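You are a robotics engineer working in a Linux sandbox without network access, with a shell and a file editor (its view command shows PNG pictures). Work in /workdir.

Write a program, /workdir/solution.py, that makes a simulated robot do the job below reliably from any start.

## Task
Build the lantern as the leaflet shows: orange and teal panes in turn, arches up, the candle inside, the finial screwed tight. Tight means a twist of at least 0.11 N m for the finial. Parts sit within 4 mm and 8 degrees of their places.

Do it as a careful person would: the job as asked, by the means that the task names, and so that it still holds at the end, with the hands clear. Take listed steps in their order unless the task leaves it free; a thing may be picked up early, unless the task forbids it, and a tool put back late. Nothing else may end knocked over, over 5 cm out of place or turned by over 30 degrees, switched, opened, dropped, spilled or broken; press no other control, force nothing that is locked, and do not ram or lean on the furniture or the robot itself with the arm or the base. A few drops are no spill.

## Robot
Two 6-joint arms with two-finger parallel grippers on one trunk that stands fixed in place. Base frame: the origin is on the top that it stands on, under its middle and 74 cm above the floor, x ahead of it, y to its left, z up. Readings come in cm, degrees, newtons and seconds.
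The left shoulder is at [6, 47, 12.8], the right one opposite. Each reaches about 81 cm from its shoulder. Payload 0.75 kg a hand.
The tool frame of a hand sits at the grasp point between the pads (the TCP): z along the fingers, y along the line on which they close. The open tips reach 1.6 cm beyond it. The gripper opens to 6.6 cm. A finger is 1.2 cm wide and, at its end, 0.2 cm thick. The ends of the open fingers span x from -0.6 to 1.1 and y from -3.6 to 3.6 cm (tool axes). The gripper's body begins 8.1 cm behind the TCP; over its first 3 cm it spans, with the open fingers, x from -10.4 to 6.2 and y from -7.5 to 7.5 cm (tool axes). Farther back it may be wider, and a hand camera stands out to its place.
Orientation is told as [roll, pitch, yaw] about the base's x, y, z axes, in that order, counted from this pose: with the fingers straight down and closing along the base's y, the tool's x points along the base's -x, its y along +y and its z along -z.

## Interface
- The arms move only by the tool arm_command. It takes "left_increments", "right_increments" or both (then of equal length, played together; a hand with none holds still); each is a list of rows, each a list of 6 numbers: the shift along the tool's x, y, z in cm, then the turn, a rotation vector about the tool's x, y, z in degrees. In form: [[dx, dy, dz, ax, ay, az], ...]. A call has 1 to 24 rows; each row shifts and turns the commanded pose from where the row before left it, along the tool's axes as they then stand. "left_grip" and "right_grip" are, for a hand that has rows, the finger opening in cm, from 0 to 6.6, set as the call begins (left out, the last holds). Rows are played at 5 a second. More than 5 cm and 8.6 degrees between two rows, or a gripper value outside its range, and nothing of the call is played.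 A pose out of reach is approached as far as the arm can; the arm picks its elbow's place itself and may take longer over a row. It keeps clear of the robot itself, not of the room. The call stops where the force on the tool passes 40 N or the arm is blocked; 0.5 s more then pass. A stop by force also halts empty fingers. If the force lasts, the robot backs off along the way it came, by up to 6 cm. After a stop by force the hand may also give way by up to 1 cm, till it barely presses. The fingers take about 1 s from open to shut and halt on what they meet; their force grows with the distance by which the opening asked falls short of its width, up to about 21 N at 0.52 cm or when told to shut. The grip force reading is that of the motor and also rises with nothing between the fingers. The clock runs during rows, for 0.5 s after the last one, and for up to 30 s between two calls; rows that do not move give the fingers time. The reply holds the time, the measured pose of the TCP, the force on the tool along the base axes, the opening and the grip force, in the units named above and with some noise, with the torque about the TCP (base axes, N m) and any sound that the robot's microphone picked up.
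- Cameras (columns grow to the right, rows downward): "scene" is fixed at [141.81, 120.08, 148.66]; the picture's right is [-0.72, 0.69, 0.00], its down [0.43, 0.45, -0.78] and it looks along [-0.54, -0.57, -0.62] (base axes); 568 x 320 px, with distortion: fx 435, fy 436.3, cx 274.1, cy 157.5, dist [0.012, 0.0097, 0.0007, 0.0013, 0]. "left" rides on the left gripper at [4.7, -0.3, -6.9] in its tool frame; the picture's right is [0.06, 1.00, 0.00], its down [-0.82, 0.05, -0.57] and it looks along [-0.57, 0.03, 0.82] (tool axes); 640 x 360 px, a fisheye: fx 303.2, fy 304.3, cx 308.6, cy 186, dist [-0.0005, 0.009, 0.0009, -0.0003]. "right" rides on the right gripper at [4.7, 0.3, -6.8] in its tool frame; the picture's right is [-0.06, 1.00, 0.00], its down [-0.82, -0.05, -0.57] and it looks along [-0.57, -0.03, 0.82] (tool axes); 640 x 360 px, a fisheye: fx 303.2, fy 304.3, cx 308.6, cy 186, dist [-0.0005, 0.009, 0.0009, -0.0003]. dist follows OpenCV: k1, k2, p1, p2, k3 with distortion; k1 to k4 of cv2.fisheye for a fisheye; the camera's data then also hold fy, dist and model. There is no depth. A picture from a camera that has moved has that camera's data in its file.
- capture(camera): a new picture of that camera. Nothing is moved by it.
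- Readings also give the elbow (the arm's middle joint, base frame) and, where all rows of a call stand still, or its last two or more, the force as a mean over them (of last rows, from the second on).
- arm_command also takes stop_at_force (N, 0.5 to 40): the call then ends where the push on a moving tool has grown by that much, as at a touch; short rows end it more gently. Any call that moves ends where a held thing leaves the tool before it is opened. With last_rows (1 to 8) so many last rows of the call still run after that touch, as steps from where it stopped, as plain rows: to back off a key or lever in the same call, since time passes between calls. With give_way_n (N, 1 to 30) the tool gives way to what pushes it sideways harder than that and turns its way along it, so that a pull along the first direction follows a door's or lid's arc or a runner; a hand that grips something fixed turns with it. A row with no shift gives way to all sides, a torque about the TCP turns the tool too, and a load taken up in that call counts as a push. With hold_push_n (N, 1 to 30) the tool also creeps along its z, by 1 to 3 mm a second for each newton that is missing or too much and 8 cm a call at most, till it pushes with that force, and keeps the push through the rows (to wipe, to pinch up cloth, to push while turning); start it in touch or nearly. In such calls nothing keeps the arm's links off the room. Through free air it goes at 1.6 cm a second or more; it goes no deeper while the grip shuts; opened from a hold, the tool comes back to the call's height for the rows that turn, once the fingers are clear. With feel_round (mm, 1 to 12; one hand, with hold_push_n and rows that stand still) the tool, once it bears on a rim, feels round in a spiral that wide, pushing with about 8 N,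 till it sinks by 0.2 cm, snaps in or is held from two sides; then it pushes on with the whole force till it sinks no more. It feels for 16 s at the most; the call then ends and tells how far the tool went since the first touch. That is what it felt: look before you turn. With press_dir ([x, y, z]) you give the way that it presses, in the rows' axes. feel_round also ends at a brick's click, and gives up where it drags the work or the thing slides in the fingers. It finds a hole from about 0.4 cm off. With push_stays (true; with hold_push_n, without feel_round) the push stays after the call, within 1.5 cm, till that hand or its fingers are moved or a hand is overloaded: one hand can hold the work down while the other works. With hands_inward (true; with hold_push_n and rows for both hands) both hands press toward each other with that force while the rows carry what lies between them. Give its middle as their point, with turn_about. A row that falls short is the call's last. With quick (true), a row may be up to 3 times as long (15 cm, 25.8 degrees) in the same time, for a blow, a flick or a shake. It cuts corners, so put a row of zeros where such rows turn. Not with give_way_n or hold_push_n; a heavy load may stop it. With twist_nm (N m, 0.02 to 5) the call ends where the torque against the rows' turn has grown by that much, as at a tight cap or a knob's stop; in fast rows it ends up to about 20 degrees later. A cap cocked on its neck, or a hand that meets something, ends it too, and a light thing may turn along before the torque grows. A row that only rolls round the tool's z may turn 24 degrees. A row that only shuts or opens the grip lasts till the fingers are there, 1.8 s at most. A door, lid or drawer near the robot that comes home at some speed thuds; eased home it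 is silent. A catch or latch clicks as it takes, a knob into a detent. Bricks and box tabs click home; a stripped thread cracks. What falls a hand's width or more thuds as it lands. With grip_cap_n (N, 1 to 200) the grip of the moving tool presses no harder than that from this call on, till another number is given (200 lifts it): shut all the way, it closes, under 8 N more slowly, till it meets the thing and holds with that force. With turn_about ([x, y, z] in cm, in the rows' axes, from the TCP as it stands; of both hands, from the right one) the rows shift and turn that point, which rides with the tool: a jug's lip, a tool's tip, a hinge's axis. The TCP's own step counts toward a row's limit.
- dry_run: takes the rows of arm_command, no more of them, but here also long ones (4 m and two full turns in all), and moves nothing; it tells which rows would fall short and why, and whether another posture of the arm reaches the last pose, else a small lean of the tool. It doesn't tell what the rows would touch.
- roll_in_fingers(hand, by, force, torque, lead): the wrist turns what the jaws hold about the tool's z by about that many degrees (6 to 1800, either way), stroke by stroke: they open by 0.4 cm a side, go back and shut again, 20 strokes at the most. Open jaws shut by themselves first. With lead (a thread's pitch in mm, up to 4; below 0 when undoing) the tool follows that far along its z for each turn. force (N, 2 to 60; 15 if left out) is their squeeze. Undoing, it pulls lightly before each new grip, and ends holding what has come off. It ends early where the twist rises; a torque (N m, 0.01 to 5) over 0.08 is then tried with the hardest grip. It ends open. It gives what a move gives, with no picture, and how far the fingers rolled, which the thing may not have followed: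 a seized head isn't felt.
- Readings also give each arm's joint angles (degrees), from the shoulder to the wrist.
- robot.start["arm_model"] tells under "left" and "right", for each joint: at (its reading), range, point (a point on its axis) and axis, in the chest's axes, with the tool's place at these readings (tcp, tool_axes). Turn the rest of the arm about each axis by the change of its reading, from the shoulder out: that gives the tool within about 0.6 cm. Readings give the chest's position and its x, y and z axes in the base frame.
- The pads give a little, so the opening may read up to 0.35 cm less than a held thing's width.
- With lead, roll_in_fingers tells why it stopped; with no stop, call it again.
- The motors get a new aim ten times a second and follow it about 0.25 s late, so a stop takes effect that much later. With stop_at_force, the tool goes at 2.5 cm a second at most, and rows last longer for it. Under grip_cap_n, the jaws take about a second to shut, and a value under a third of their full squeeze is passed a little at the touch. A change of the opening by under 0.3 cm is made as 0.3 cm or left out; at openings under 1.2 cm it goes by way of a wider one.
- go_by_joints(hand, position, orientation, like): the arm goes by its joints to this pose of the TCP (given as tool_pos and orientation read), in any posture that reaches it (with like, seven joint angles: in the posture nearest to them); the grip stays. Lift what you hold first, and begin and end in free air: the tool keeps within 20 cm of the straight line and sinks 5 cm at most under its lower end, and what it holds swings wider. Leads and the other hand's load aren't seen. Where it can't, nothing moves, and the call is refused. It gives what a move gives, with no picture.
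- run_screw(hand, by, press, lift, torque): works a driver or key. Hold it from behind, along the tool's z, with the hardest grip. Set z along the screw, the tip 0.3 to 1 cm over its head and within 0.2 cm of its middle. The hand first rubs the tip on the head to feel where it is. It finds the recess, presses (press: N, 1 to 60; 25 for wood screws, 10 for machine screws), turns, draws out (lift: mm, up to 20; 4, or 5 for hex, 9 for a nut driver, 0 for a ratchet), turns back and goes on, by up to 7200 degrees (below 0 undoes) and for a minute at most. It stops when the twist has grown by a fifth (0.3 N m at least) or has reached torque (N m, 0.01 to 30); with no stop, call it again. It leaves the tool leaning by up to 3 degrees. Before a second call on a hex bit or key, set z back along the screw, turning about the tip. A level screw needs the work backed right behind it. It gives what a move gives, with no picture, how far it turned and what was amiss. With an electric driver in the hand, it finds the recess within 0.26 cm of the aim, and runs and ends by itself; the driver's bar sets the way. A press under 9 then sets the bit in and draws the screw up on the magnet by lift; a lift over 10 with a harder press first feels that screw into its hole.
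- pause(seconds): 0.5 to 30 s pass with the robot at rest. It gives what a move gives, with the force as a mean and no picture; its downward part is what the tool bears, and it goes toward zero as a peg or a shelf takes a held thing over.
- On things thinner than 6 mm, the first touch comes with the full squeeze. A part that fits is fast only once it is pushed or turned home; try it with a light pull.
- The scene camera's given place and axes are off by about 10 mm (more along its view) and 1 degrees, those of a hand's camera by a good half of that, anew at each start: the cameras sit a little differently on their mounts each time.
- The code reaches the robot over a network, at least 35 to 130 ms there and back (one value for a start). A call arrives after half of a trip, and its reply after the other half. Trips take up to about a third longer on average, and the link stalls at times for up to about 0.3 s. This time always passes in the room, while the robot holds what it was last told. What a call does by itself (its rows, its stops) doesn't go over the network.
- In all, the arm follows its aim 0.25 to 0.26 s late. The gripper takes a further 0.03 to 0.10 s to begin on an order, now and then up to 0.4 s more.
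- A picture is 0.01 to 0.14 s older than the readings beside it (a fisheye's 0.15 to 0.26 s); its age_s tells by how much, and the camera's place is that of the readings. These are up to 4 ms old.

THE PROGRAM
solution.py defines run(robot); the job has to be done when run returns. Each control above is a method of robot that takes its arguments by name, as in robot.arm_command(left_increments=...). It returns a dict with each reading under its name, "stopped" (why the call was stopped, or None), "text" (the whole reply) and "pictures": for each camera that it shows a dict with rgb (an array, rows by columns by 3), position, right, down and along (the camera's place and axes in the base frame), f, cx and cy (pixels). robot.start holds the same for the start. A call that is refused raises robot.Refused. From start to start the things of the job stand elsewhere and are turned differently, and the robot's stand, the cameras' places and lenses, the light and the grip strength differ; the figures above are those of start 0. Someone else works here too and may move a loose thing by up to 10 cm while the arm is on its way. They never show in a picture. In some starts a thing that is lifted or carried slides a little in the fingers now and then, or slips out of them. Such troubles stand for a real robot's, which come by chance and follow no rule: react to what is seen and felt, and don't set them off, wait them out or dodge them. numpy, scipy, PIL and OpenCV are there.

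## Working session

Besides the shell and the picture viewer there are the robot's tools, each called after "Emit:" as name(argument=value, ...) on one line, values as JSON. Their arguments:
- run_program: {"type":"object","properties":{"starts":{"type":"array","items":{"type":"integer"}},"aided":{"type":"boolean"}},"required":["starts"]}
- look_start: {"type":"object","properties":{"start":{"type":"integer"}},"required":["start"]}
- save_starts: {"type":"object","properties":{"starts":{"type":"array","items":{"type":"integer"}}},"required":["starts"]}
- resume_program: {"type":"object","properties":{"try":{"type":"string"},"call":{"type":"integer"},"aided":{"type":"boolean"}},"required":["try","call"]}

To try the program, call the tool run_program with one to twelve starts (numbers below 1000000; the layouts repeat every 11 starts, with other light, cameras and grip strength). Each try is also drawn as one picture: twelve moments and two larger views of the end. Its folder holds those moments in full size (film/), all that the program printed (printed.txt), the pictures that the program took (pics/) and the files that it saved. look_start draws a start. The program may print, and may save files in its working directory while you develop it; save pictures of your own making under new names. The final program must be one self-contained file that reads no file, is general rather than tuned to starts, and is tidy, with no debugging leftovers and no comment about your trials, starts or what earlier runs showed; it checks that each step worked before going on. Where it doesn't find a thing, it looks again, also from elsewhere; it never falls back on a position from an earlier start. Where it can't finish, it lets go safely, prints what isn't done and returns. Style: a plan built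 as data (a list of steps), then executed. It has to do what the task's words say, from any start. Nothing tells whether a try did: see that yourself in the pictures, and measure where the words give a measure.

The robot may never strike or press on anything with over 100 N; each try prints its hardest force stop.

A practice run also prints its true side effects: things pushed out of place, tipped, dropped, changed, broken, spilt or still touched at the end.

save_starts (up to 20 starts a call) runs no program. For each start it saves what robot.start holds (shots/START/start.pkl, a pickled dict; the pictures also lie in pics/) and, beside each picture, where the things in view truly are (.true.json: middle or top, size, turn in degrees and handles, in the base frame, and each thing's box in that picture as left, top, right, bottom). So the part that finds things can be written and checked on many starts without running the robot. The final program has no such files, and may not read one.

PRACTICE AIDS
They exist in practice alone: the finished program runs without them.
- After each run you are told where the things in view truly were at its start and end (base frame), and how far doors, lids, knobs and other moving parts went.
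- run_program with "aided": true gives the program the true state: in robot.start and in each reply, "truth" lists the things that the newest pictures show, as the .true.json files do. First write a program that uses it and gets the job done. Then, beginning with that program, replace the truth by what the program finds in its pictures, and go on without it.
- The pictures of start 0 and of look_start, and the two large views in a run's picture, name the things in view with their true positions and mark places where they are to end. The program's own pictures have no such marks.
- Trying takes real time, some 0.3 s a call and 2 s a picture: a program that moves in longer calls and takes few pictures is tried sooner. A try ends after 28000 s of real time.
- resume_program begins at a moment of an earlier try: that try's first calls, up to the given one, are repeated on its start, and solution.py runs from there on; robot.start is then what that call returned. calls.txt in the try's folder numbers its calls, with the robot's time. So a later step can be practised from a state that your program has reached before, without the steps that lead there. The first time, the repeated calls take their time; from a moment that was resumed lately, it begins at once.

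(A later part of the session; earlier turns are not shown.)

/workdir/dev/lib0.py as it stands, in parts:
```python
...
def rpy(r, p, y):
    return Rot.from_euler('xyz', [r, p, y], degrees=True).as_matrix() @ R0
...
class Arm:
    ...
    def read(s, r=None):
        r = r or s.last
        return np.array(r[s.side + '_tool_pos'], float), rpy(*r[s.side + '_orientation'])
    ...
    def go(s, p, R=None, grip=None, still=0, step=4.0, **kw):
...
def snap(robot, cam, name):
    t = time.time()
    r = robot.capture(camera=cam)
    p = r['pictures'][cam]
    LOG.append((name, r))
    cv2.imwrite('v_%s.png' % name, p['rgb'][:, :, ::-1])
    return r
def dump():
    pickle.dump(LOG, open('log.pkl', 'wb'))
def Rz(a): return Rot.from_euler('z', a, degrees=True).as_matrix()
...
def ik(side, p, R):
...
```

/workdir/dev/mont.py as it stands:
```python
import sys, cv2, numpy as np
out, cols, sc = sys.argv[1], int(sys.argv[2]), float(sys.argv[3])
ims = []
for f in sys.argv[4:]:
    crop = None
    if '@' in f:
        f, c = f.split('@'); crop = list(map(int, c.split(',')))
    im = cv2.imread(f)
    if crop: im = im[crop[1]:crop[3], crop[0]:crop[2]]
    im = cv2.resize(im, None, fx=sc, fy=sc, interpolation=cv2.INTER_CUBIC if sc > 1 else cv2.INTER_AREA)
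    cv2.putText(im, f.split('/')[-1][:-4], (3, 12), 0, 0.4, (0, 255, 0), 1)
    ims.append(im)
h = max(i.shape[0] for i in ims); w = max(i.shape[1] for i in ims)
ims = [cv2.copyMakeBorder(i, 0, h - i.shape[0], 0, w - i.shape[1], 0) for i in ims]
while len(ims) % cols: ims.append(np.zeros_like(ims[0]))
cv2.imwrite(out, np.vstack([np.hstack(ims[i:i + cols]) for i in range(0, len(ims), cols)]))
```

View /workdir/tmp/m.png

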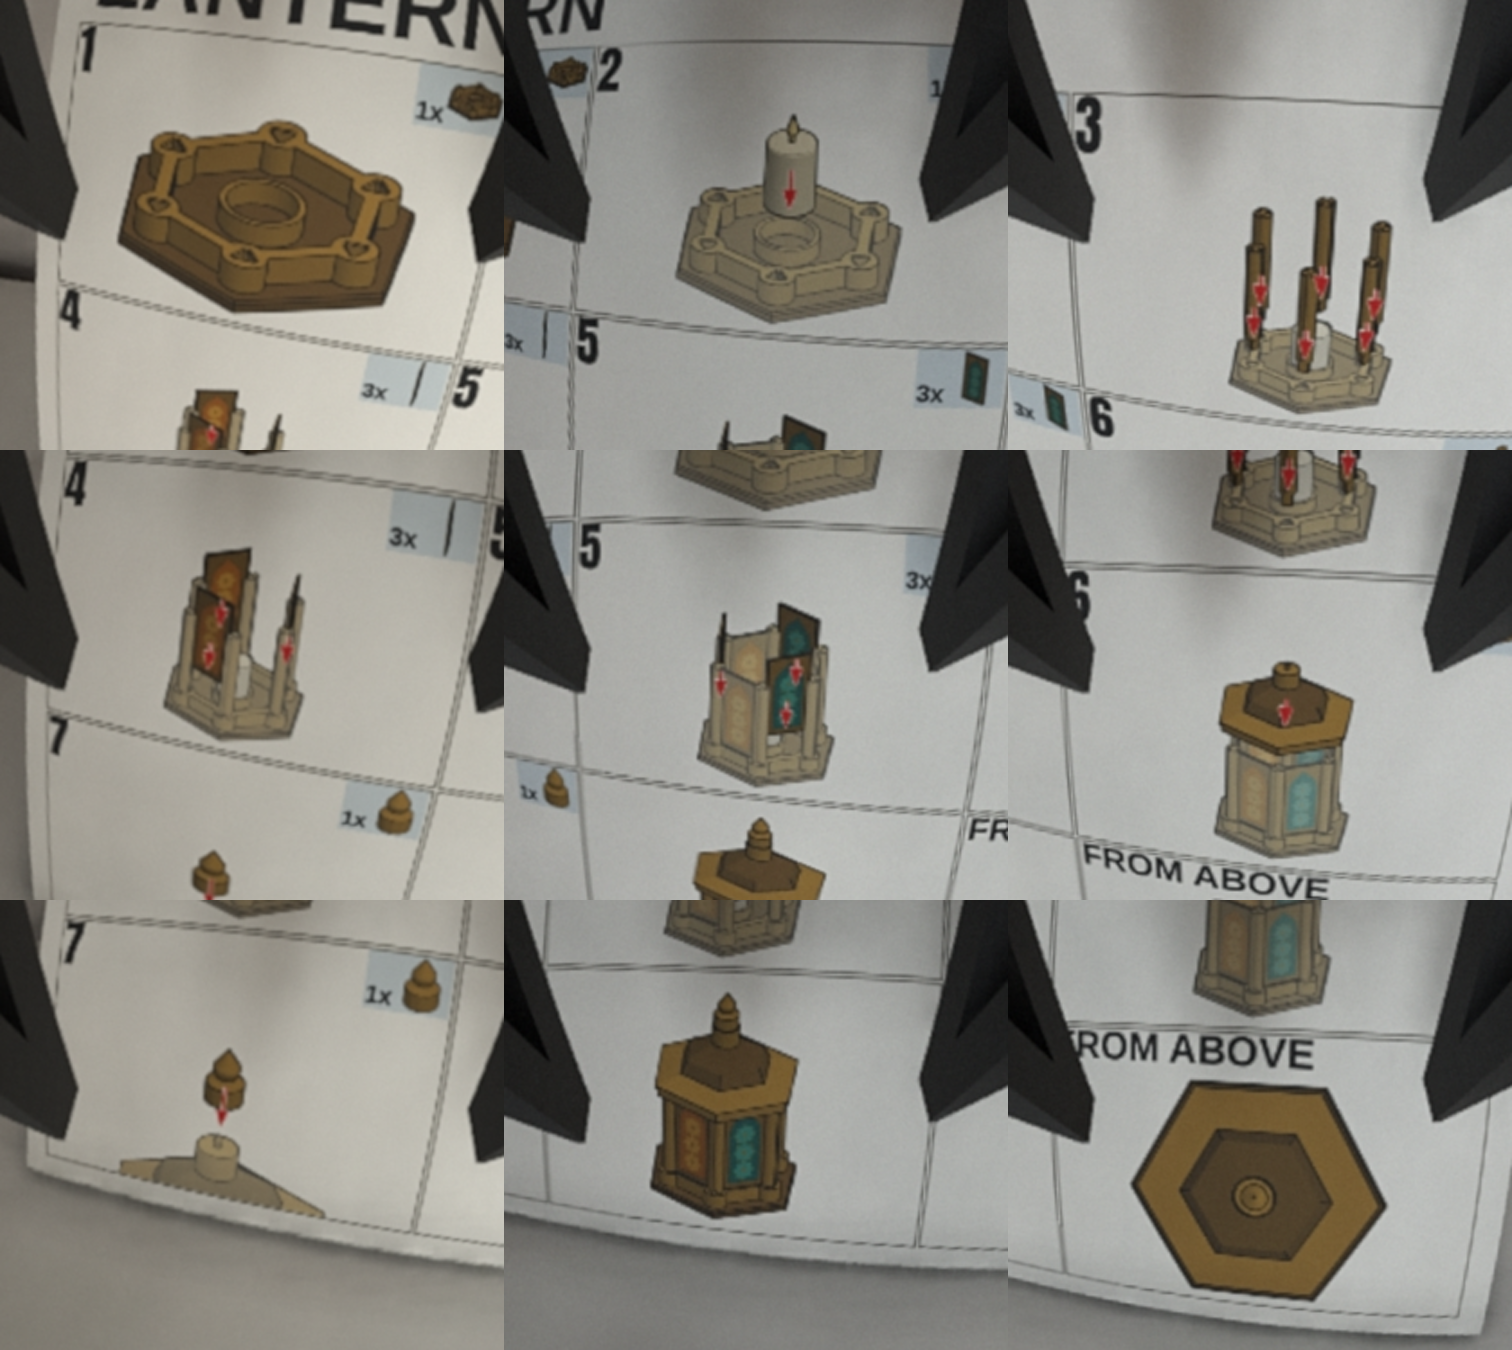

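```bash
cd /workdir; cd runs/004_start4; python3 ../../dev/mont.py ../../tmp/m.png 2 1.2 v_base1.png v_base2.png v_roof1.png v_roof2.png v_pane1.png v_pane3.png
```

```text
(no output)
```

View /workdir/tmp/m.png

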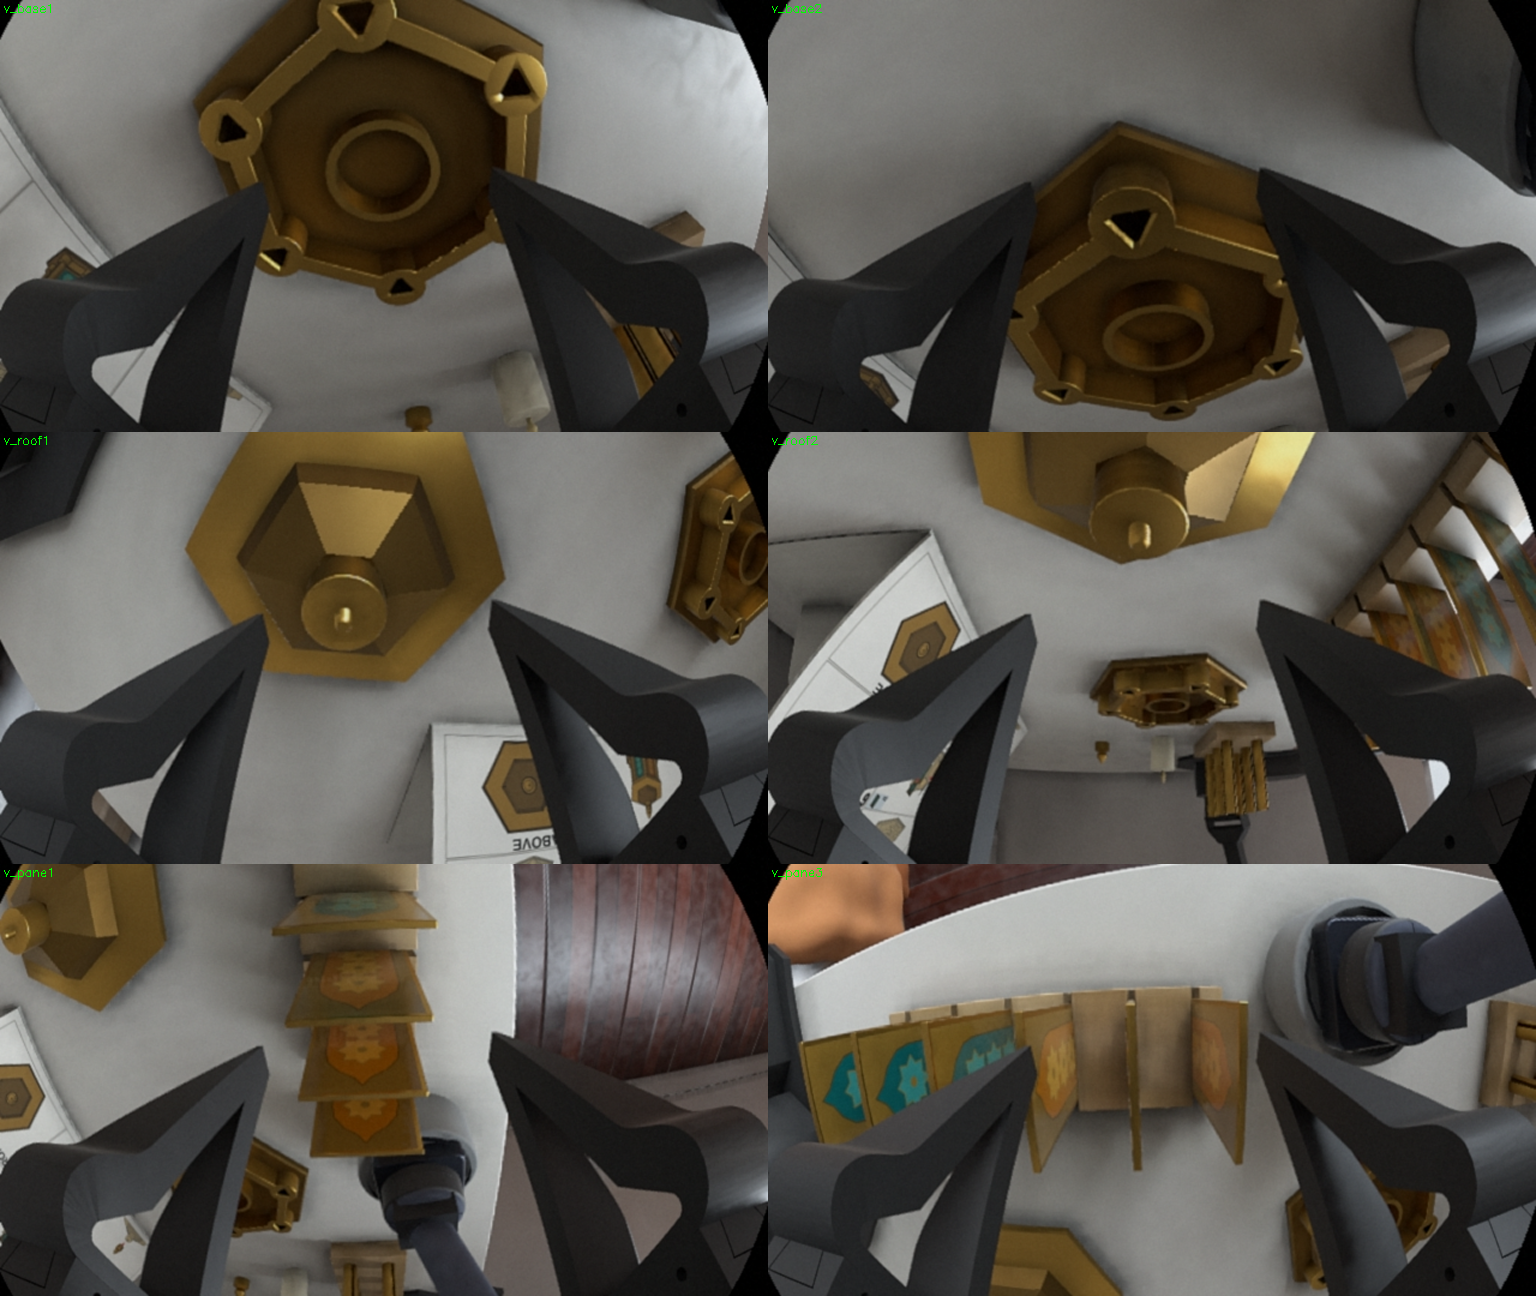

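```bash
cd /workdir
cat > dev/e3.py <<'EOF'
def run(robot):
    L, R = Arm(robot, 'left'), Arm(robot, 'right')
    tr = robot.start['truth']
    def look(A, p, o, name):
        Rm = rpy(*o)
        q = ik(A.side, p, Rm)
        if q is None or q[1] > 60 or q[0][4] > 124 or abs(q[0][5]) > 170: print('skip', name, q); return
        m = A.go(p, Rm, still=2); r = snap(robot, A.side, name); r['move'] = m
    R.go([22, -8, 22], rpy(0, 0, 0))
    i = 0
    for yaw in [0, 50, 100, 150]:
        c, s = np.cos(np.radians(yaw)), np.sin(np.radians(yaw))
        for d, z, pit in [(2, 8, 0), (5, 16, 0), (-1, 6, 20), (8, 7, -15)]:
            look(R, [19.5 - d * c, 3.9 - d * s, z], (0, pit, yaw), 'rb%02d' % i); i += 1
    R.go([22, -8, 22], rpy(0, 0, 90))
    i = 0
    for yaw in [90, 30, -30]:
        c, s = np.cos(np.radians(yaw)), np.sin(np.radians(yaw))
        for d, z, pit in [(2, 12, 0), (7, 9, -25)]:
            look(R, [21.1 - d * c, -26.4 - d * s, z + 1], (0, pit, yaw), 'rr%02d' % i); i += 1
    R.go([25, -30, 25], rpy(0, 0, 0))
    L.go([22, 12, 25], rpy(0, 0, 0))
    i = 0
    for yaw in [0, -50, -100, -150]:
        c, s = np.cos(np.radians(yaw)), np.sin(np.radians(yaw))
        for d, z, pit in [(2, 8, 0), (5, 16, 0)]:
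            look(L, [19.5 - d * c, 3.9 - d * s, z], (0, pit, yaw), 'lb%02d' % i); i += 1
    L.go([20, 12, 22], rpy(0, 0, -90))
    i = 0
    for yaw in [-150, -90, -30, 30]:
        c, s = np.cos(np.radians(yaw)), np.sin(np.radians(yaw))
        for d, z, pit in [(0, 17, 10), (3, 21, 0)]:
            look(L, [8.1 - d * c, 25.4 - d * s, z], (0, pit, yaw), 'lp%02d' % i); i += 1
    L.go([25, 28, 22], rpy(0, 0, 30))
    look(L, [19.7, 26.3, 11], (0, 0, 30), 'lc0')
    look(L, [27, 29, 10], (0, 0, 30), 'lc1')
    look(L, [29, 29.3, 6], (0, 0, 0), 'lf0')
    look(L, [30.4, 31, 4], (0, -35, -90), 'lf1')
    look(L, [30.4, 33, 4], (0, -45, -90), 'lf2')
    L.go([27, 33, 12], rpy(0, -45, -90))
    look(L, [22, 33, 8], (0, -35, -110), 'lc2')
    L.go([27, 33, 22], rpy(0, 0, -60))
    for g in [5, 3, 1.8, 0.0]:
        m = L.go(L.p, L.R, grip=g, still=5); r = snap(robot, 'left', 'g%d' % (g * 10)); r['move'] = m
    dump()
EOF
cat dev/lib0.py dev/e3.py > solution.py
```

```text
(no output)
```

Emit:
run_program(starts=[4], aided=true)

```text
start 4: the program ran to its end; ended at 115 s after 100 calls; force stops 0; side effects: none; picture: runs/005_start4/film.png
truly, at the start (base frame, cm): lantern base middle [19.5, 3.9, 1.3], turned -113.0 degrees; lantern post middle [6.3, 30.7, 7.1], turned -7.0 degrees; orange pane middle [2.7, -10.3, 5.9], turned -7.0 degrees; lantern post middle [5.6, 25.7, 7.1], turned -7.0 degrees; orange pane middle [2.2, -13.9, 5.9], turned -7.0 degrees; lantern post middle [5.0, 20.8, 7.1], turned -7.0 degrees; orange pane middle [1.8, -17.4, 5.9], turned -7.0 degrees; lantern post middle [11.3, 30.1, 7.1], turned -7.0 degrees; teal pane middle [1.3, -21.0, 5.9], turned -7.0 degrees; lantern post middle [10.6, 25.1, 7.1], turned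 -7.0 degrees; teal pane middle [0.8, -24.6, 5.9], turned -7.0 degrees; lantern post middle [10.0, 20.1, 7.1], turned -7.0 degrees; teal pane middle [0.4, -28.2, 5.9], turned -7.0 degrees; battery candle middle [19.7, 26.3, 3.9], turned -114.0 degrees; lantern roof middle [21.1, -26.4, 4.1], turned -100.0 degrees; finial middle [30.4, 29.3, 1.9], turned -112.0 degrees
truly, at the end (base frame, cm): lantern base middle [19.5, 3.9, 1.3], turned -113.0 degrees; lantern post middle [6.3, 30.7, 7.1], turned -7.0 degrees; orange pane middle [2.7, -10.3, 5.9], turned -7.0 degrees; lantern post middle [5.6, 25.7, 7.1], turned -7.0 degrees; orange pane middle [2.2, -13.9, 5.9], turned -7.0 degrees; lantern post middle [5.0, 20.8, 7.1], turned -7.0 degrees; orange pane middle [1.8, -17.4, 5.9], turned -7.0 degrees; lantern post middle [11.3, 30.1, 7.1], turned -7.0 degrees; teal pane middle [1.3, -21.0, 5.9], turned -7.0 degrees; lantern post middle [10.6, 25.1, 7.1], turned -7.0 degrees; teal pane middle [0.8, -24.6, 5.9], turned -7.0 degrees; lantern post middle [10.0, 20.1, 7.1], turned -7.0 degrees; teal pane middle [0.4, -28.2, 5.9], turned -7.0 degrees; battery candle middle [19.7, 26.3, 3.9], turned -114.0 degrees; lantern roof middle [21.1, -26.4, 4.1], turned -100.0 degrees; finial middle [30.4, 29.3, 1.9], turned -112.0 degrees
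6s)
l go [ 8.1 25.4 17. ] [  0.  10. -90.] -> err [0.19 0.08 0.28] [-0.3 -0.9  0. ] F [0.9, 0.1, 2.9] w 6.60 stop None pics [] (1.3s)
l go [ 8.1 28.4 21. ] [  0.   0. -90.] -> err [ 0.03 -0.19 -0.01] [ 0.1 -0.8  0.1] F [0.2, -8.0, 4.1] w 6.60 stop None pics [] (0.7s)
l go [ 8.1 25.4 17. ] [  0.  10. -30.] -> err [0.09 0.09 0.2 ] [-0.2 -0.8 -0.4] F [0.6, -0.8, 5.9] w 6.60 stop None pics [] (0.9s)
l go [ 5.5 26.9 21. ] [  0.   0. -30.] -> err [ 0.11  0.22 -0.49] [ 0.8 -0.4 -0. ] F [0.5, -0.6, -5.0] w 6.60 stop None pics [] (0.4s)
l go [ 8.1 25.4 17. ] [ 0. 10. 30.] -> err [0.09 0.02 0.22] [ 0.1 -1.  -0.3] F [-0.2, -2.0, 4.8] w 6.60 stop None pics [] (1.2s)
l go [ 5.5 23.9 21. ] [ 0.  0. 30.] -> err [ 0.23  0.32 -0.33] [ 0.2 -0.7  0.3] F [1.3, 5.2, -6.2] w 6.60 stop None pics [] (0.7s)
l go [25. 28. 22.] [ 0.  0. 30.] -> err [-0.03  0.05  0.06] [ 0.4 -0.2  0.1] F [-5.3, 5.3, -5.7] w 6.60 stop None pics [] (0.8s)
l go [19.7 26.3 11. ] [ 0.  0. 30.] -> err [0.27 0.05 0.61] [-0.1 -0.5  0.1] F [0.3, -0.4, 5.5] w 6.60 stop None pics [] (0.9s)
l go [27. 29. 10.] [ 0.  0. 30.] -> err [-0.13  0.28  0.2 ] [ 0.6  0.1 -0.1] F [-7.0, 4.8, -1.5] w 6.60 stop None pics [] (0.7s)
l go [29.  29.3  6. ] [0. 0. 0.] -> err [ 0.22 -0.13  0.49] [-0.2 -0.5 -0. ] F [-0.8, 0.9, 3.1] w 6.60 stop None pics [] (0.8s)
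l go [30.4 31.   4. ] [ -0. -35. -90.] -> err [-0.2  -0.13  0.16] [ 0.  -0.1  0.1] F [-8.1, 0.2, 0.7] w 6.60 stop None pics [] (1.2s)
l go [30.4 33.   4. ] [ -0. -45. -90.] -> err [ 0.34 -0.25  0.44] [-0.  -0.8 -0. ] F [1.2, 0.9, 4.1] w 6.60 stop None pics [] (0.7s)
l go [27. 33. 12.] [ -0. -45. -90.] -> err [-0.08 -0.23 -0.1 ] [-0.3  0.3  0. ] F [1.5, -1.3, -4.3] w 6.60 stop None pics [] (0.7s)
l go [22. 33.  8.] [   0.  -35. -110.] -> err [ 0.16 -0.05  0.47] [-0.4 -0.5  0.2] F [2.4, 1.1, 3.8] w 6.60 stop None pics [] (0.7s)
l go [27. 33. 22.] [  0.   0. -60.] -> err [-0.24  0.11 -0.05] [-0.3 -0.3  0. ] F [-5.5, 3.8, -5.9] w 6.60 stop None pics [] (1.2s)
l go [27. 33. 22.] [  0.   0. -60.] -> err [-0.18  0.11  0.08] [ 0.2 -0.2 -0. ] F [-5.0, 4.0, -4.6] w 5.00 stop None pics [] (1.0s)
l go [27. 33. 22.] [  0.   0. -60.] -> err [-0.16  0.09  0.09] [ 0.2 -0.2 -0. ] F [-3.7, 3.4, -3.1] w 3.00 stop None pics [] (0.9s)
l go [27. 33. 22.] [  0.   0. -60.] -> err [-0.13  0.07  0.09] [ 0.2 -0.2 -0. ] F [-4.0, 2.6, -3.6] w 1.80 stop None pics [] (0.8s)
l go [27. 33. 22.] [  0.   0. -60.] -> err [-0.13  0.04  0.13] [ 0.2 -0.2 -0. ] F [-3.5, 2.2, -3.3] w 0.00 stop None pics [] (0.8s)
```

```bash
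cd /workdir; cd runs/005_start4; python3 ../../dev/mont.py ../../tmp/m.png 3 2 v_lf1.png@200,0,440,200 v_lf2.png@200,0,440,200 v_lc2.png@200,0,440,200 v_lp02.png@180,60,420,260 v_rr01.png@200,40,440,240 v_g0.png@200,100,440,300
```

```text
(no output)
```

View /workdir/tmp/m.png

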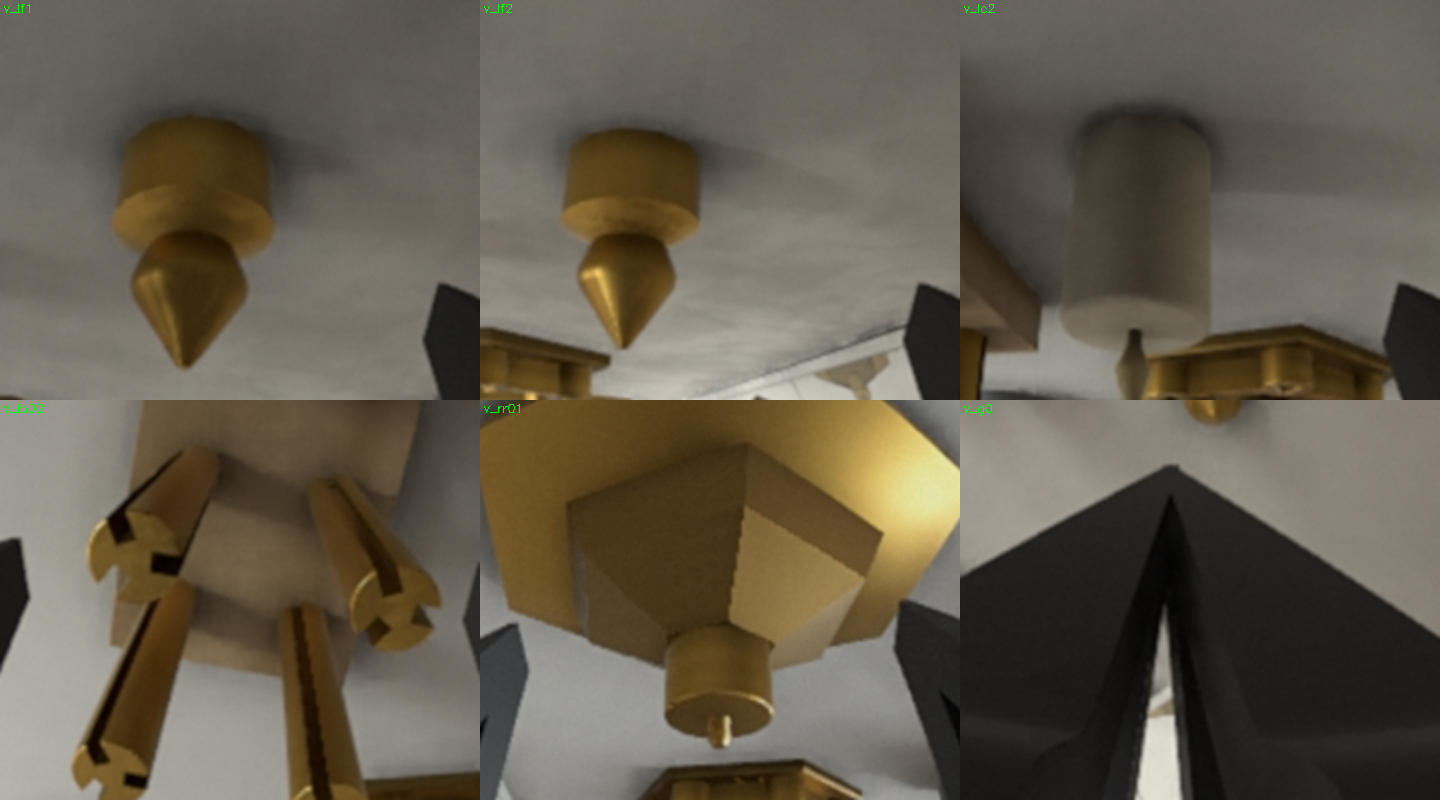

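```bash
cd /workdir; cat > dev/vis0.py <<'EOF'
import numpy as np, cv2, pickle, copy
from scipy.spatial.transform import Rotation as Rot
from scipy.optimize import least_squares
from scipy.ndimage import map_coordinates, gaussian_filter
exec(open('/workdir/dev/lib0.py').read())
class Cam:
    def __init__(s, pic):
        s.rgb = pic['rgb']; s.f = np.array([pic['f'], pic['fy']]); s.c = np.array([pic['cx'], pic['cy']]); s.k = np.array(pic['dist'], float)
        M = np.stack([pic['right'], pic['down'], pic['along']], 1); u, _, v = np.linalg.svd(M)
        s.R = u @ v; s.p = np.array(pic['position'], float)
    def moved(s, x):
        c = copy.copy(s); c.R = Rot.from_rotvec(x[3:6]).as_matrix() @ s.R; c.p = s.p + x[:3]; return c
    def project(s, P):
        c = (np.asarray(P, float) - s.p) @ s.R
        r = np.hypot(c[..., 0], c[..., 1]) + 1e-12; th = np.arctan2(r, c[..., 2]); t2 = th * th; k = s.k
        td = th * (1 + t2 * (k[0] + t2 * (k[1] + t2 * (k[2] + t2 * k[3]))))
        return s.c + s.f * c[..., :2] * (td / r)[..., None]
    def ray(s, uv):
        n = (np.asarray(uv, float) - s.c) / s.f; td = np.linalg.norm(n, axis=-1) + 1e-12; th = td.copy(); k = s.k
        for _ in range(6):
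            t2 = th * th; th = td / (1 + t2 * (k[0] + t2 * (k[1] + t2 * (k[2] + t2 * k[3]))))
        d = np.concatenate([n * (np.sin(th) / td)[..., None], np.cos(th)[..., None]], -1)
        return d @ s.R.T
    def on_plane(s, uv, z):
        d = s.ray(uv); return s.p + d * ((z - s.p[2]) / d[..., 2])[..., None]
    def rect(s, c, z, half, res, yaw=0):
        g = np.arange(-half, half, res); X, Y = np.meshgrid(g, -g)
        P = np.stack([X, Y, 0 * X], -1) @ Rz(yaw).T + [c[0], c[1], z]
        uv = s.project(P).astype(np.float32)
        return cv2.remap(s.rgb, uv[..., 0], uv[..., 1], cv2.INTER_CUBIC)
def load(run):
    out = {}
    for n, r in pickle.load(open('/workdir/runs/%s/log.pkl' % run, 'rb')):
        side = list(r['pictures'])[0]; c = Cam(r['pictures'][side]); c.side = side; c.move = r.get('move'); c.truth = r.get('truth'); out[n] = c
    return out
EOF
cat > tmp/t.py <<'EOF'
exec(open('dev/vis0.py').read())
D=load('005_start4')
ims=[]
for n in ['rb00','rb04','rb05','rb08','lb00','lb04']:
    im=D[n].rect([19.5,3.9],2.6,11,0.055,-113).copy()
    cv2.drawMarker(im,(200,200),(0,255,0))
    ims.append(im)
cv2.imwrite('tmp/m.png',np.vstack([np.hstack(ims[:3]),np.hstack(ims[3:])])[:,:,::-1])
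print([k for k in D])
EOF
python3 tmp/t.py
```

```text
['rb00', 'rb01', 'rb02', 'rb03', 'rb04', 'rb05', 'rb07', 'rb08', 'rb09', 'rb11', 'rb12', 'rb13', 'rb14', 'rb15', 'rr00', 'rr01', 'rr02', 'rr03', 'rr04', 'rr05', 'lb00', 'lb01', 'lb02', 'lb03', 'lb04', 'lb05', 'lb06', 'lb07', 'lp00', 'lp01', 'lp02', 'lp03', 'lp04', 'lp05', 'lp06', 'lp07', 'lc0', 'lc1', 'lf0', 'lf1', 'lf2', 'lc2', 'g50', 'g30', 'g18', 'g0']
```

View /workdir/tmp/m.png

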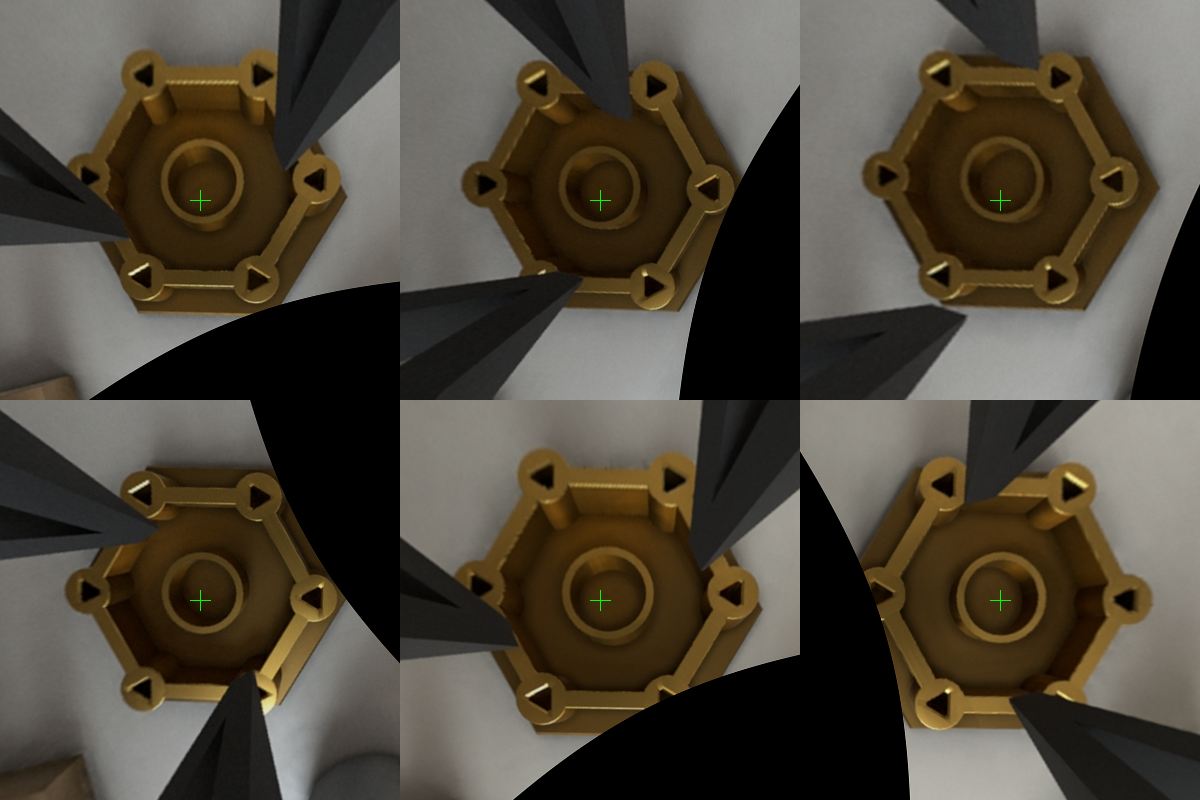

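```bash
cd /workdir; cat >> dev/vis0.py <<'EOF'
def seg(a, b, n=None, step=0.3, trim=0.1):
    a, b = np.array(a, float), np.array(b, float); L = np.linalg.norm(b - a)
    n = n or max(2, int(L / step)); t = np.linspace(trim / L, 1 - trim / L, n)[:, None]
    return np.hstack([a + t * (b - a), np.tile((b - a) / L, (n, 1))])
def circ(c, r, n=24, a0=0, a1=360):
    a = np.radians(a0 + (a1 - a0) * (np.arange(n) + .5) / n)
    return np.hstack([np.array(c) + r * np.stack([np.cos(a), np.sin(a), 0 * a], 1), np.stack([-np.sin(a), np.cos(a), 0 * a], 1)])
def xf(E, R, p=0): return np.hstack([E[:, :3] @ R.T + p, E[:, 3:6] @ R.T])
def pol(r, a, z): return np.array([r * np.cos(np.radians(a)), r * np.sin(np.radians(a)), z])
def prep(cam):
    if not hasattr(cam, 'img'):
        cam.img = cv2.GaussianBlur(np.sqrt(cam.rgb.astype(np.float32) + 4) * 12, (0, 0), 0.7)
        f = cam.rgb.astype(np.float32); f = cv2.GaussianBlur(f, (0, 0), 1.5)
        m = ((f.max(2) < 100) & (f[..., 0] - f[..., 2] < 0.15 * f[..., 0] + 2)).astype(np.uint8)
        m = cv2.morphologyEx(m, cv2.MORPH_OPEN, np.ones((5, 5)))
        n, lab = cv2.connectedComponents(m); keep = np.isin(lab, [k for k in np.unique(lab[-3:]) if k])
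        cam.block = cv2.dilate(keep.astype(np.uint8), np.ones((9, 9))) > 0
def search(cam, E, w, thr=2.0):
    prep(cam)
    uv = cam.project(E[:, :3]); t = cam.project(E[:, :3] + 0.01 * E[:, 3:6]) - uv
    t /= np.linalg.norm(t, axis=1, keepdims=True) + 1e-12; n = np.stack([-t[:, 1], t[:, 0]], 1)
    s = np.arange(-w - 1, w + 1.01, 0.5)
    pr = 0
    for o in (-1, 0, 1):
        Q = (uv[:, None] + s[None, :, None] * n[:, None] + o * t[:, None]).astype(np.float32)
        pr = pr + cv2.remap(cam.img, Q[..., 0], Q[..., 1], cv2.INTER_CUBIC, borderMode=cv2.BORDER_REPLICATE) / 3
    g = np.linalg.norm(pr[:, 2:] - pr[:, :-2], axis=2) / 1.73; s = s[1:-1]
    pk = (g[:, 1:-1] >= g[:, :-2]) & (g[:, 1:-1] >= g[:, 2:])
    sc = np.where(pk, np.minimum(g[:, 1:-1], 12) * np.exp(-0.5 * (s[1:-1] / (0.7 * w)) ** 2), 0)
    i = sc.argmax(1) + 1; k = np.arange(len(E)); a, b, c = g[k, i - 1], g[k, i], g[k, i + 1]
    d = s[i] + 0.25 * (a - c) / np.minimum(a - 2 * b + c, -1e-6)
    ins = (uv[:, 0] > 3) & (uv[:, 0] < 636) & (uv[:, 1] > 3) & (uv[:, 1] < 356)
    ij = np.clip(uv.round().astype(int), 0, [639, 359]); ins &= ~cam.block[ij[:, 1], ij[:, 0]]
    ok = ins & (sc.max(1) > 0) & (b > thr)
    return uv + np.clip(d, -w, w)[:, None] * n, n, ok, ins
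def draw(cam, E, sc=2, ok=None, col=(0, 255, 0), im=None):
    if im is None: im = cv2.resize(np.clip(255 * (cam.rgb[:, :, ::-1] / 255.) ** 0.7, 0, 255).astype(np.uint8), None, fx=sc, fy=sc, interpolation=cv2.INTER_CUBIC)
    for i, u in enumerate(cam.project(E[:, :3])):
        cv2.circle(im, tuple(int(v) for v in ((u + .5) * sc - .5) * 16), 12, col if ok is None or ok[i] else (0, 0, 255), -1, cv2.LINE_AA, 4)
    return im
EOF
cat > dev/fitbase.py <<'EOF'
exec(open('dev/vis0.py').read())
D=load('005_start4')
names=[n for n in D if n[1]=='b']
G=dict(rho=6.5,rb=1.28,wall=0.42,tri=0.8,ro=2.35,ri=2.0,hr=2.2,hp=0.7,ht=2.6)
RB=Rz(-113);PB=np.array([19.5,3.9,0])
def model(G):
    E=[];K=[]
    def add(e,k,R): E.append(xf(e,R));K.extend([k]*len(e))
    for i in range(6):
        R=Rz(60*i);c=np.array([G['rho'],0,G['ht']])
        add(circ(c,G['rb'],14,-100,100),0,R)
        for j in range(3): add(seg(c+pol(G['tri'],180+120*j,0),c+pol(G['tri'],300+120*j,0),4,trim=0.3),1,R)
        ap=G['rho']*np.cos(np.pi/6)
        for sg in (1,-1): add(seg([ap+sg*G['wall'],-1.8,G['ht']],[ap+sg*G['wall'],1.8,G['ht']],8),2,Rz(60*i+30))
        add(seg(pol(9,0,0),pol(9,60,0),16),3,R); add(seg(pol(9,0,G['hp']),pol(9,60,G['hp']),16),4,R)
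    add(circ([0,0,G['hr']],G['ro'],30),5,np.eye(3));add(circ([0,0,G['hr']],G['ri'],30),5,np.eye(3))
    return xf(np.vstack(E),RB,PB),np.array(K)
def vis(cam,E,K):
    out=np.cross(E[:,3:6],[0,0,1]);front=np.einsum('ij,ij->i',out,cam.p-E[:,:3])>0
    v=np.ones(len(E),bool);v[(K==3)&~front]=False
    # plate edge hidden by the wall
    d=cam.p-E[:,:3];Q=E[:,:3]+d*((2.6-E[:,2])/d[:,2])[:,None]
    v[((K==3)|(K==4))&(np.linalg.norm((Q-PB)[:,:2],axis=1)<7.9)&~front]=False
    return v
cams={}
for n in names:
    c=D[n];im=c.rect([19.5,3.9],2.6,11,0.1,-113).astype(np.float32)
    y=cv2.GaussianBlur(im[...,0],(0,0),2.5);yb=cv2.GaussianBlur(im[...,0],(0,0),7);br=cv2.GaussianBlur(im[...,0]-im[...,2],(0,0),7)
    s=np.clip(yb-y,0,30)*(br>25)
    best=None
    for rho in np.arange(6,7.2,0.2):
        acc=sum(np.roll(s,(int(round(10*rho*np.sin(a))),int(round(10*rho*np.cos(a)))),(0,1)) for a in np.radians(np.arange(6)*60))[85:135,85:135]
        if best is None or acc.max()>best[0]: best=(acc.max(),rho,np.unravel_index(acc.argmax(),acc.shape))
    off=RB@np.array([(best[2][1]-25)*.1,-(best[2][0]-25)*.1,0])
    c=c.moved(np.r_[-off,0,0,0]); c.p=PB+[0,0,2.6]+(c.p-PB-[0,0,2.6])*6.5/best[1]
    cams[n]=c
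def fitpose(c,E,K,ws):
    for w in ws:
        v=vis(c,E,K);e=E[v];q,nn,ok,ins=search(c,e,w)
        r=least_squares(lambda x:np.einsum('ij,ij->i',c.moved(x).project(e[ok,:3])-q[ok],nn[ok]),np.zeros(6),loss='cauchy',f_scale=w/5)
        c=c.moved(r.x)
    return c,np.median(np.abs(r.fun)),ok.sum()
keys=[k for k in G if k!='ht']
for it in range(4):
    E,K=model(G);obs={}
    for n in names:
        cams[n],m,k=fitpose(cams[n],E,K,[8,6,4,3,2] if it==0 else [3,2])
        v=vis(cams[n],E,K);q,nn,ok,ins=search(cams[n],E,3 if it<2 else 2);obs[n]=(q,nn,ok&v)
        if it==3: print(n,round(m,2),k,end='; ')
    def res(x):
        E,K=model({**G,**dict(zip(keys,x[:len(keys)]))});out=[]
        for i,n in enumerate(names):
            q,nn,ok=obs[n];out.append(np.einsum('ij,ij->i',cams[n].moved(x[len(keys)+6*i:][:6]).project(E[ok,:3])-q[ok],nn[ok]))
        return np.concatenate(out)
    r=least_squares(res,np.r_[[G[k] for k in keys],np.zeros(6*len(names))],loss='cauchy',f_scale=0.5,max_nfev=8)
    G.update(zip(keys,r.x)); print({k:round(float(v),3) for k,v in G.items()})
    for i,n in enumerate(names): cams[n]=cams[n].moved(r.x[len(keys)+6*i:][:6])
E,K=model(G)
pickle.dump({n:(c.p,c.R) for n,c in cams.items()},open('tmp/basecams.pkl','wb'))
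for n in names:
    print(n,D[n].move[D[n].side+'_joint angles'],np.round(cams[n].p-D[n].p,2),np.round(Rot.from_matrix(cams[n].R@D[n].R.T).as_rotvec(degrees=True),2))
cv2.imwrite('tmp/m.png',np.hstack([draw(cams[n],E[vis(cams[n],E,K)],2.4)[:700,380:1180] for n in ['rb04','rb03']]))
EOF
python3 dev/fitbase.py
```

```text
{'rho': 6.525, 'rb': 1.343, 'wall': 0.462, 'tri': 0.819, 'ro': 2.422, 'ri': 1.993, 'hr': 2.271, 'hp': 0.598, 'ht': 2.6}
{'rho': 6.529, 'rb': 1.351, 'wall': 0.466, 'tri': 0.82, 'ro': 2.423, 'ri': 1.994, 'hr': 2.275, 'hp': 0.596, 'ht': 2.6}
{'rho': 6.528, 'rb': 1.351, 'wall': 0.466, 'tri': 0.82, 'ro': 2.423, 'ri': 1.994, 'hr': 2.275, 'hp': 0.597, 'ht': 2.6}
rb00 0.2 284; rb01 0.21 379; rb02 0.24 207; rb03 0.19 310; rb04 0.21 255; rb05 0.23 339; rb07 0.22 294; rb08 0.19 274; rb09 0.29 347; rb11 0.24 268; rb12 0.26 278; rb13 0.25 346; rb14 0.25 233; rb15 0.33 247; lb00 0.19 260; lb01 0.21 345; lb02 0.2 267; lb03 0.21 362; lb04 0.24 267; lb05 0.29 351; lb06 0.22 257; lb07 0.28 353; {'rho': 6.528, 'rb': 1.351, 'wall': 0.466, 'tri': 0.819, 'ro': 2.423, 'ri': 1.993, 'hr': 2.276, 'hp': 0.597, 'ht': 2.6}
rb00 [77.5, 35.9, 0.0, 64.3, -0.3, 80.0, 77.4] [-1.11 -0.17  0.57] [2.06 1.14 1.43]
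rb01 [80.5, 34.6, 0.0, 54.3, -0.3, 92.5, 80.4] [-1.19 -0.23  0.57] [2.14 1.27 1.83]
rb02 [66.9, 44.7, 0.0, 54.6, 18.0, 88.5, 65.4] [-0.67 -0.19  0.87] [2.91 0.94 0.63]
rb03 [89.8, 35.7, 0.0, 70.5, -15.8, 74.8, 93.8] [-1.32 -0.26  0.25] [1.18 1.76 1.76]
rb04 [76.0, 33.3, 0.0, 69.4, -0.4, 77.1, 26.3] [-0.59 -0.68  0.39] [2.03 1.21 1.36]
rb05 [77.6, 26.2, 0.0, 68.1, -0.4, 86.7, 27.6] [-0.64 -0.62  0.46] [1.89 1.44 1.6 ]
rb07 [82.8, 17.8, 0.0, 99.8, -10.7, 51.1, 38.6] [-0.75 -0.8   0.26] [1.31 1.13 1.16]
rb08 [74.4, 32.9, 0.0, 69.6, -0.4, 77.0, -25.4] [ 0.11 -0.62  0.3 ] [1.88 1.03 1.31]
rb09 [72.8, 26.0, 0.0, 68.2, -0.4, 86.8, -27.0] [-0.08 -0.5   0.38] [1.68 0.72 1.56]
rb11 [67.5, 17.2, 0.0, 100.1, 9.7, 51.0, -38.0] [ 0.22 -0.71  0.24] [1.9  0.06 0.57]
rb12 [73.0, 35.9, 0.0, 64.3, -0.3, 79.5, -76.6] [0.51 0.08 0.39] [1.41 0.7  1.46]
rb13 [70.0, 34.8, 0.0, 53.7, -0.4, 92.9, -80.0] [0.44 0.07 0.41] [1.82 0.66 1.8 ]
rb14 [83.4, 44.8, 0.0, 54.6, -18.8, 88.4, -65.0] [0.3  0.08 0.33] [0.75 1.76 1.79]
rb15 [60.6, 35.3, 0.0, 70.8, 15.2, 74.9, -93.2] [0.83 0.01 0.41] [ 2.14 -0.2   1.06]
lb00 [75.0, 21.6, 0.0, 88.4, -0.3, 69.9, 74.8] [ 0.32  0.43 -0.65] [-0.07  1.27  1.09]
lb01 [78.9, 17.8, 0.0, 81.4, -0.4, 82.6, 78.7] [ 0.21  0.36 -0.64] [0.29 1.26 0.75]
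lb02 [73.6, 19.0, 0.0, 92.4, -0.6, 68.4, 23.6] [ 0.25  0.22 -0.69] [-0.51  1.34  1.16]
lb03 [75.0, 11.1, 0.0, 91.0, -0.6, 79.6, 24.9] [ 0.26  0.29 -0.64] [-0.62  1.65  0.71]
lb04 [71.6, 19.0, 0.0, 92.2, -0.7, 68.5, -28.0] [ 0.1   0.14 -0.84] [-0.98  1.77  1.17]
lb05 [69.5, 11.8, 0.0, 89.9, -0.7, 80.0, -30.4] [ 0.11  0.14 -0.81] [-1.03  2.07  0.8 ]
lb06 [70.0, 21.9, 0.0, 88.7, -0.6, 70.3, -79.4] [-0.09  0.22 -0.9 ] [-0.75  2.25  1.2 ]
lb07 [66.5, 18.9, 0.0, 79.8, -0.6, 83.1, -83.3] [-0.15  0.28 -0.9 ] [-1.2   2.23  0.72]
```

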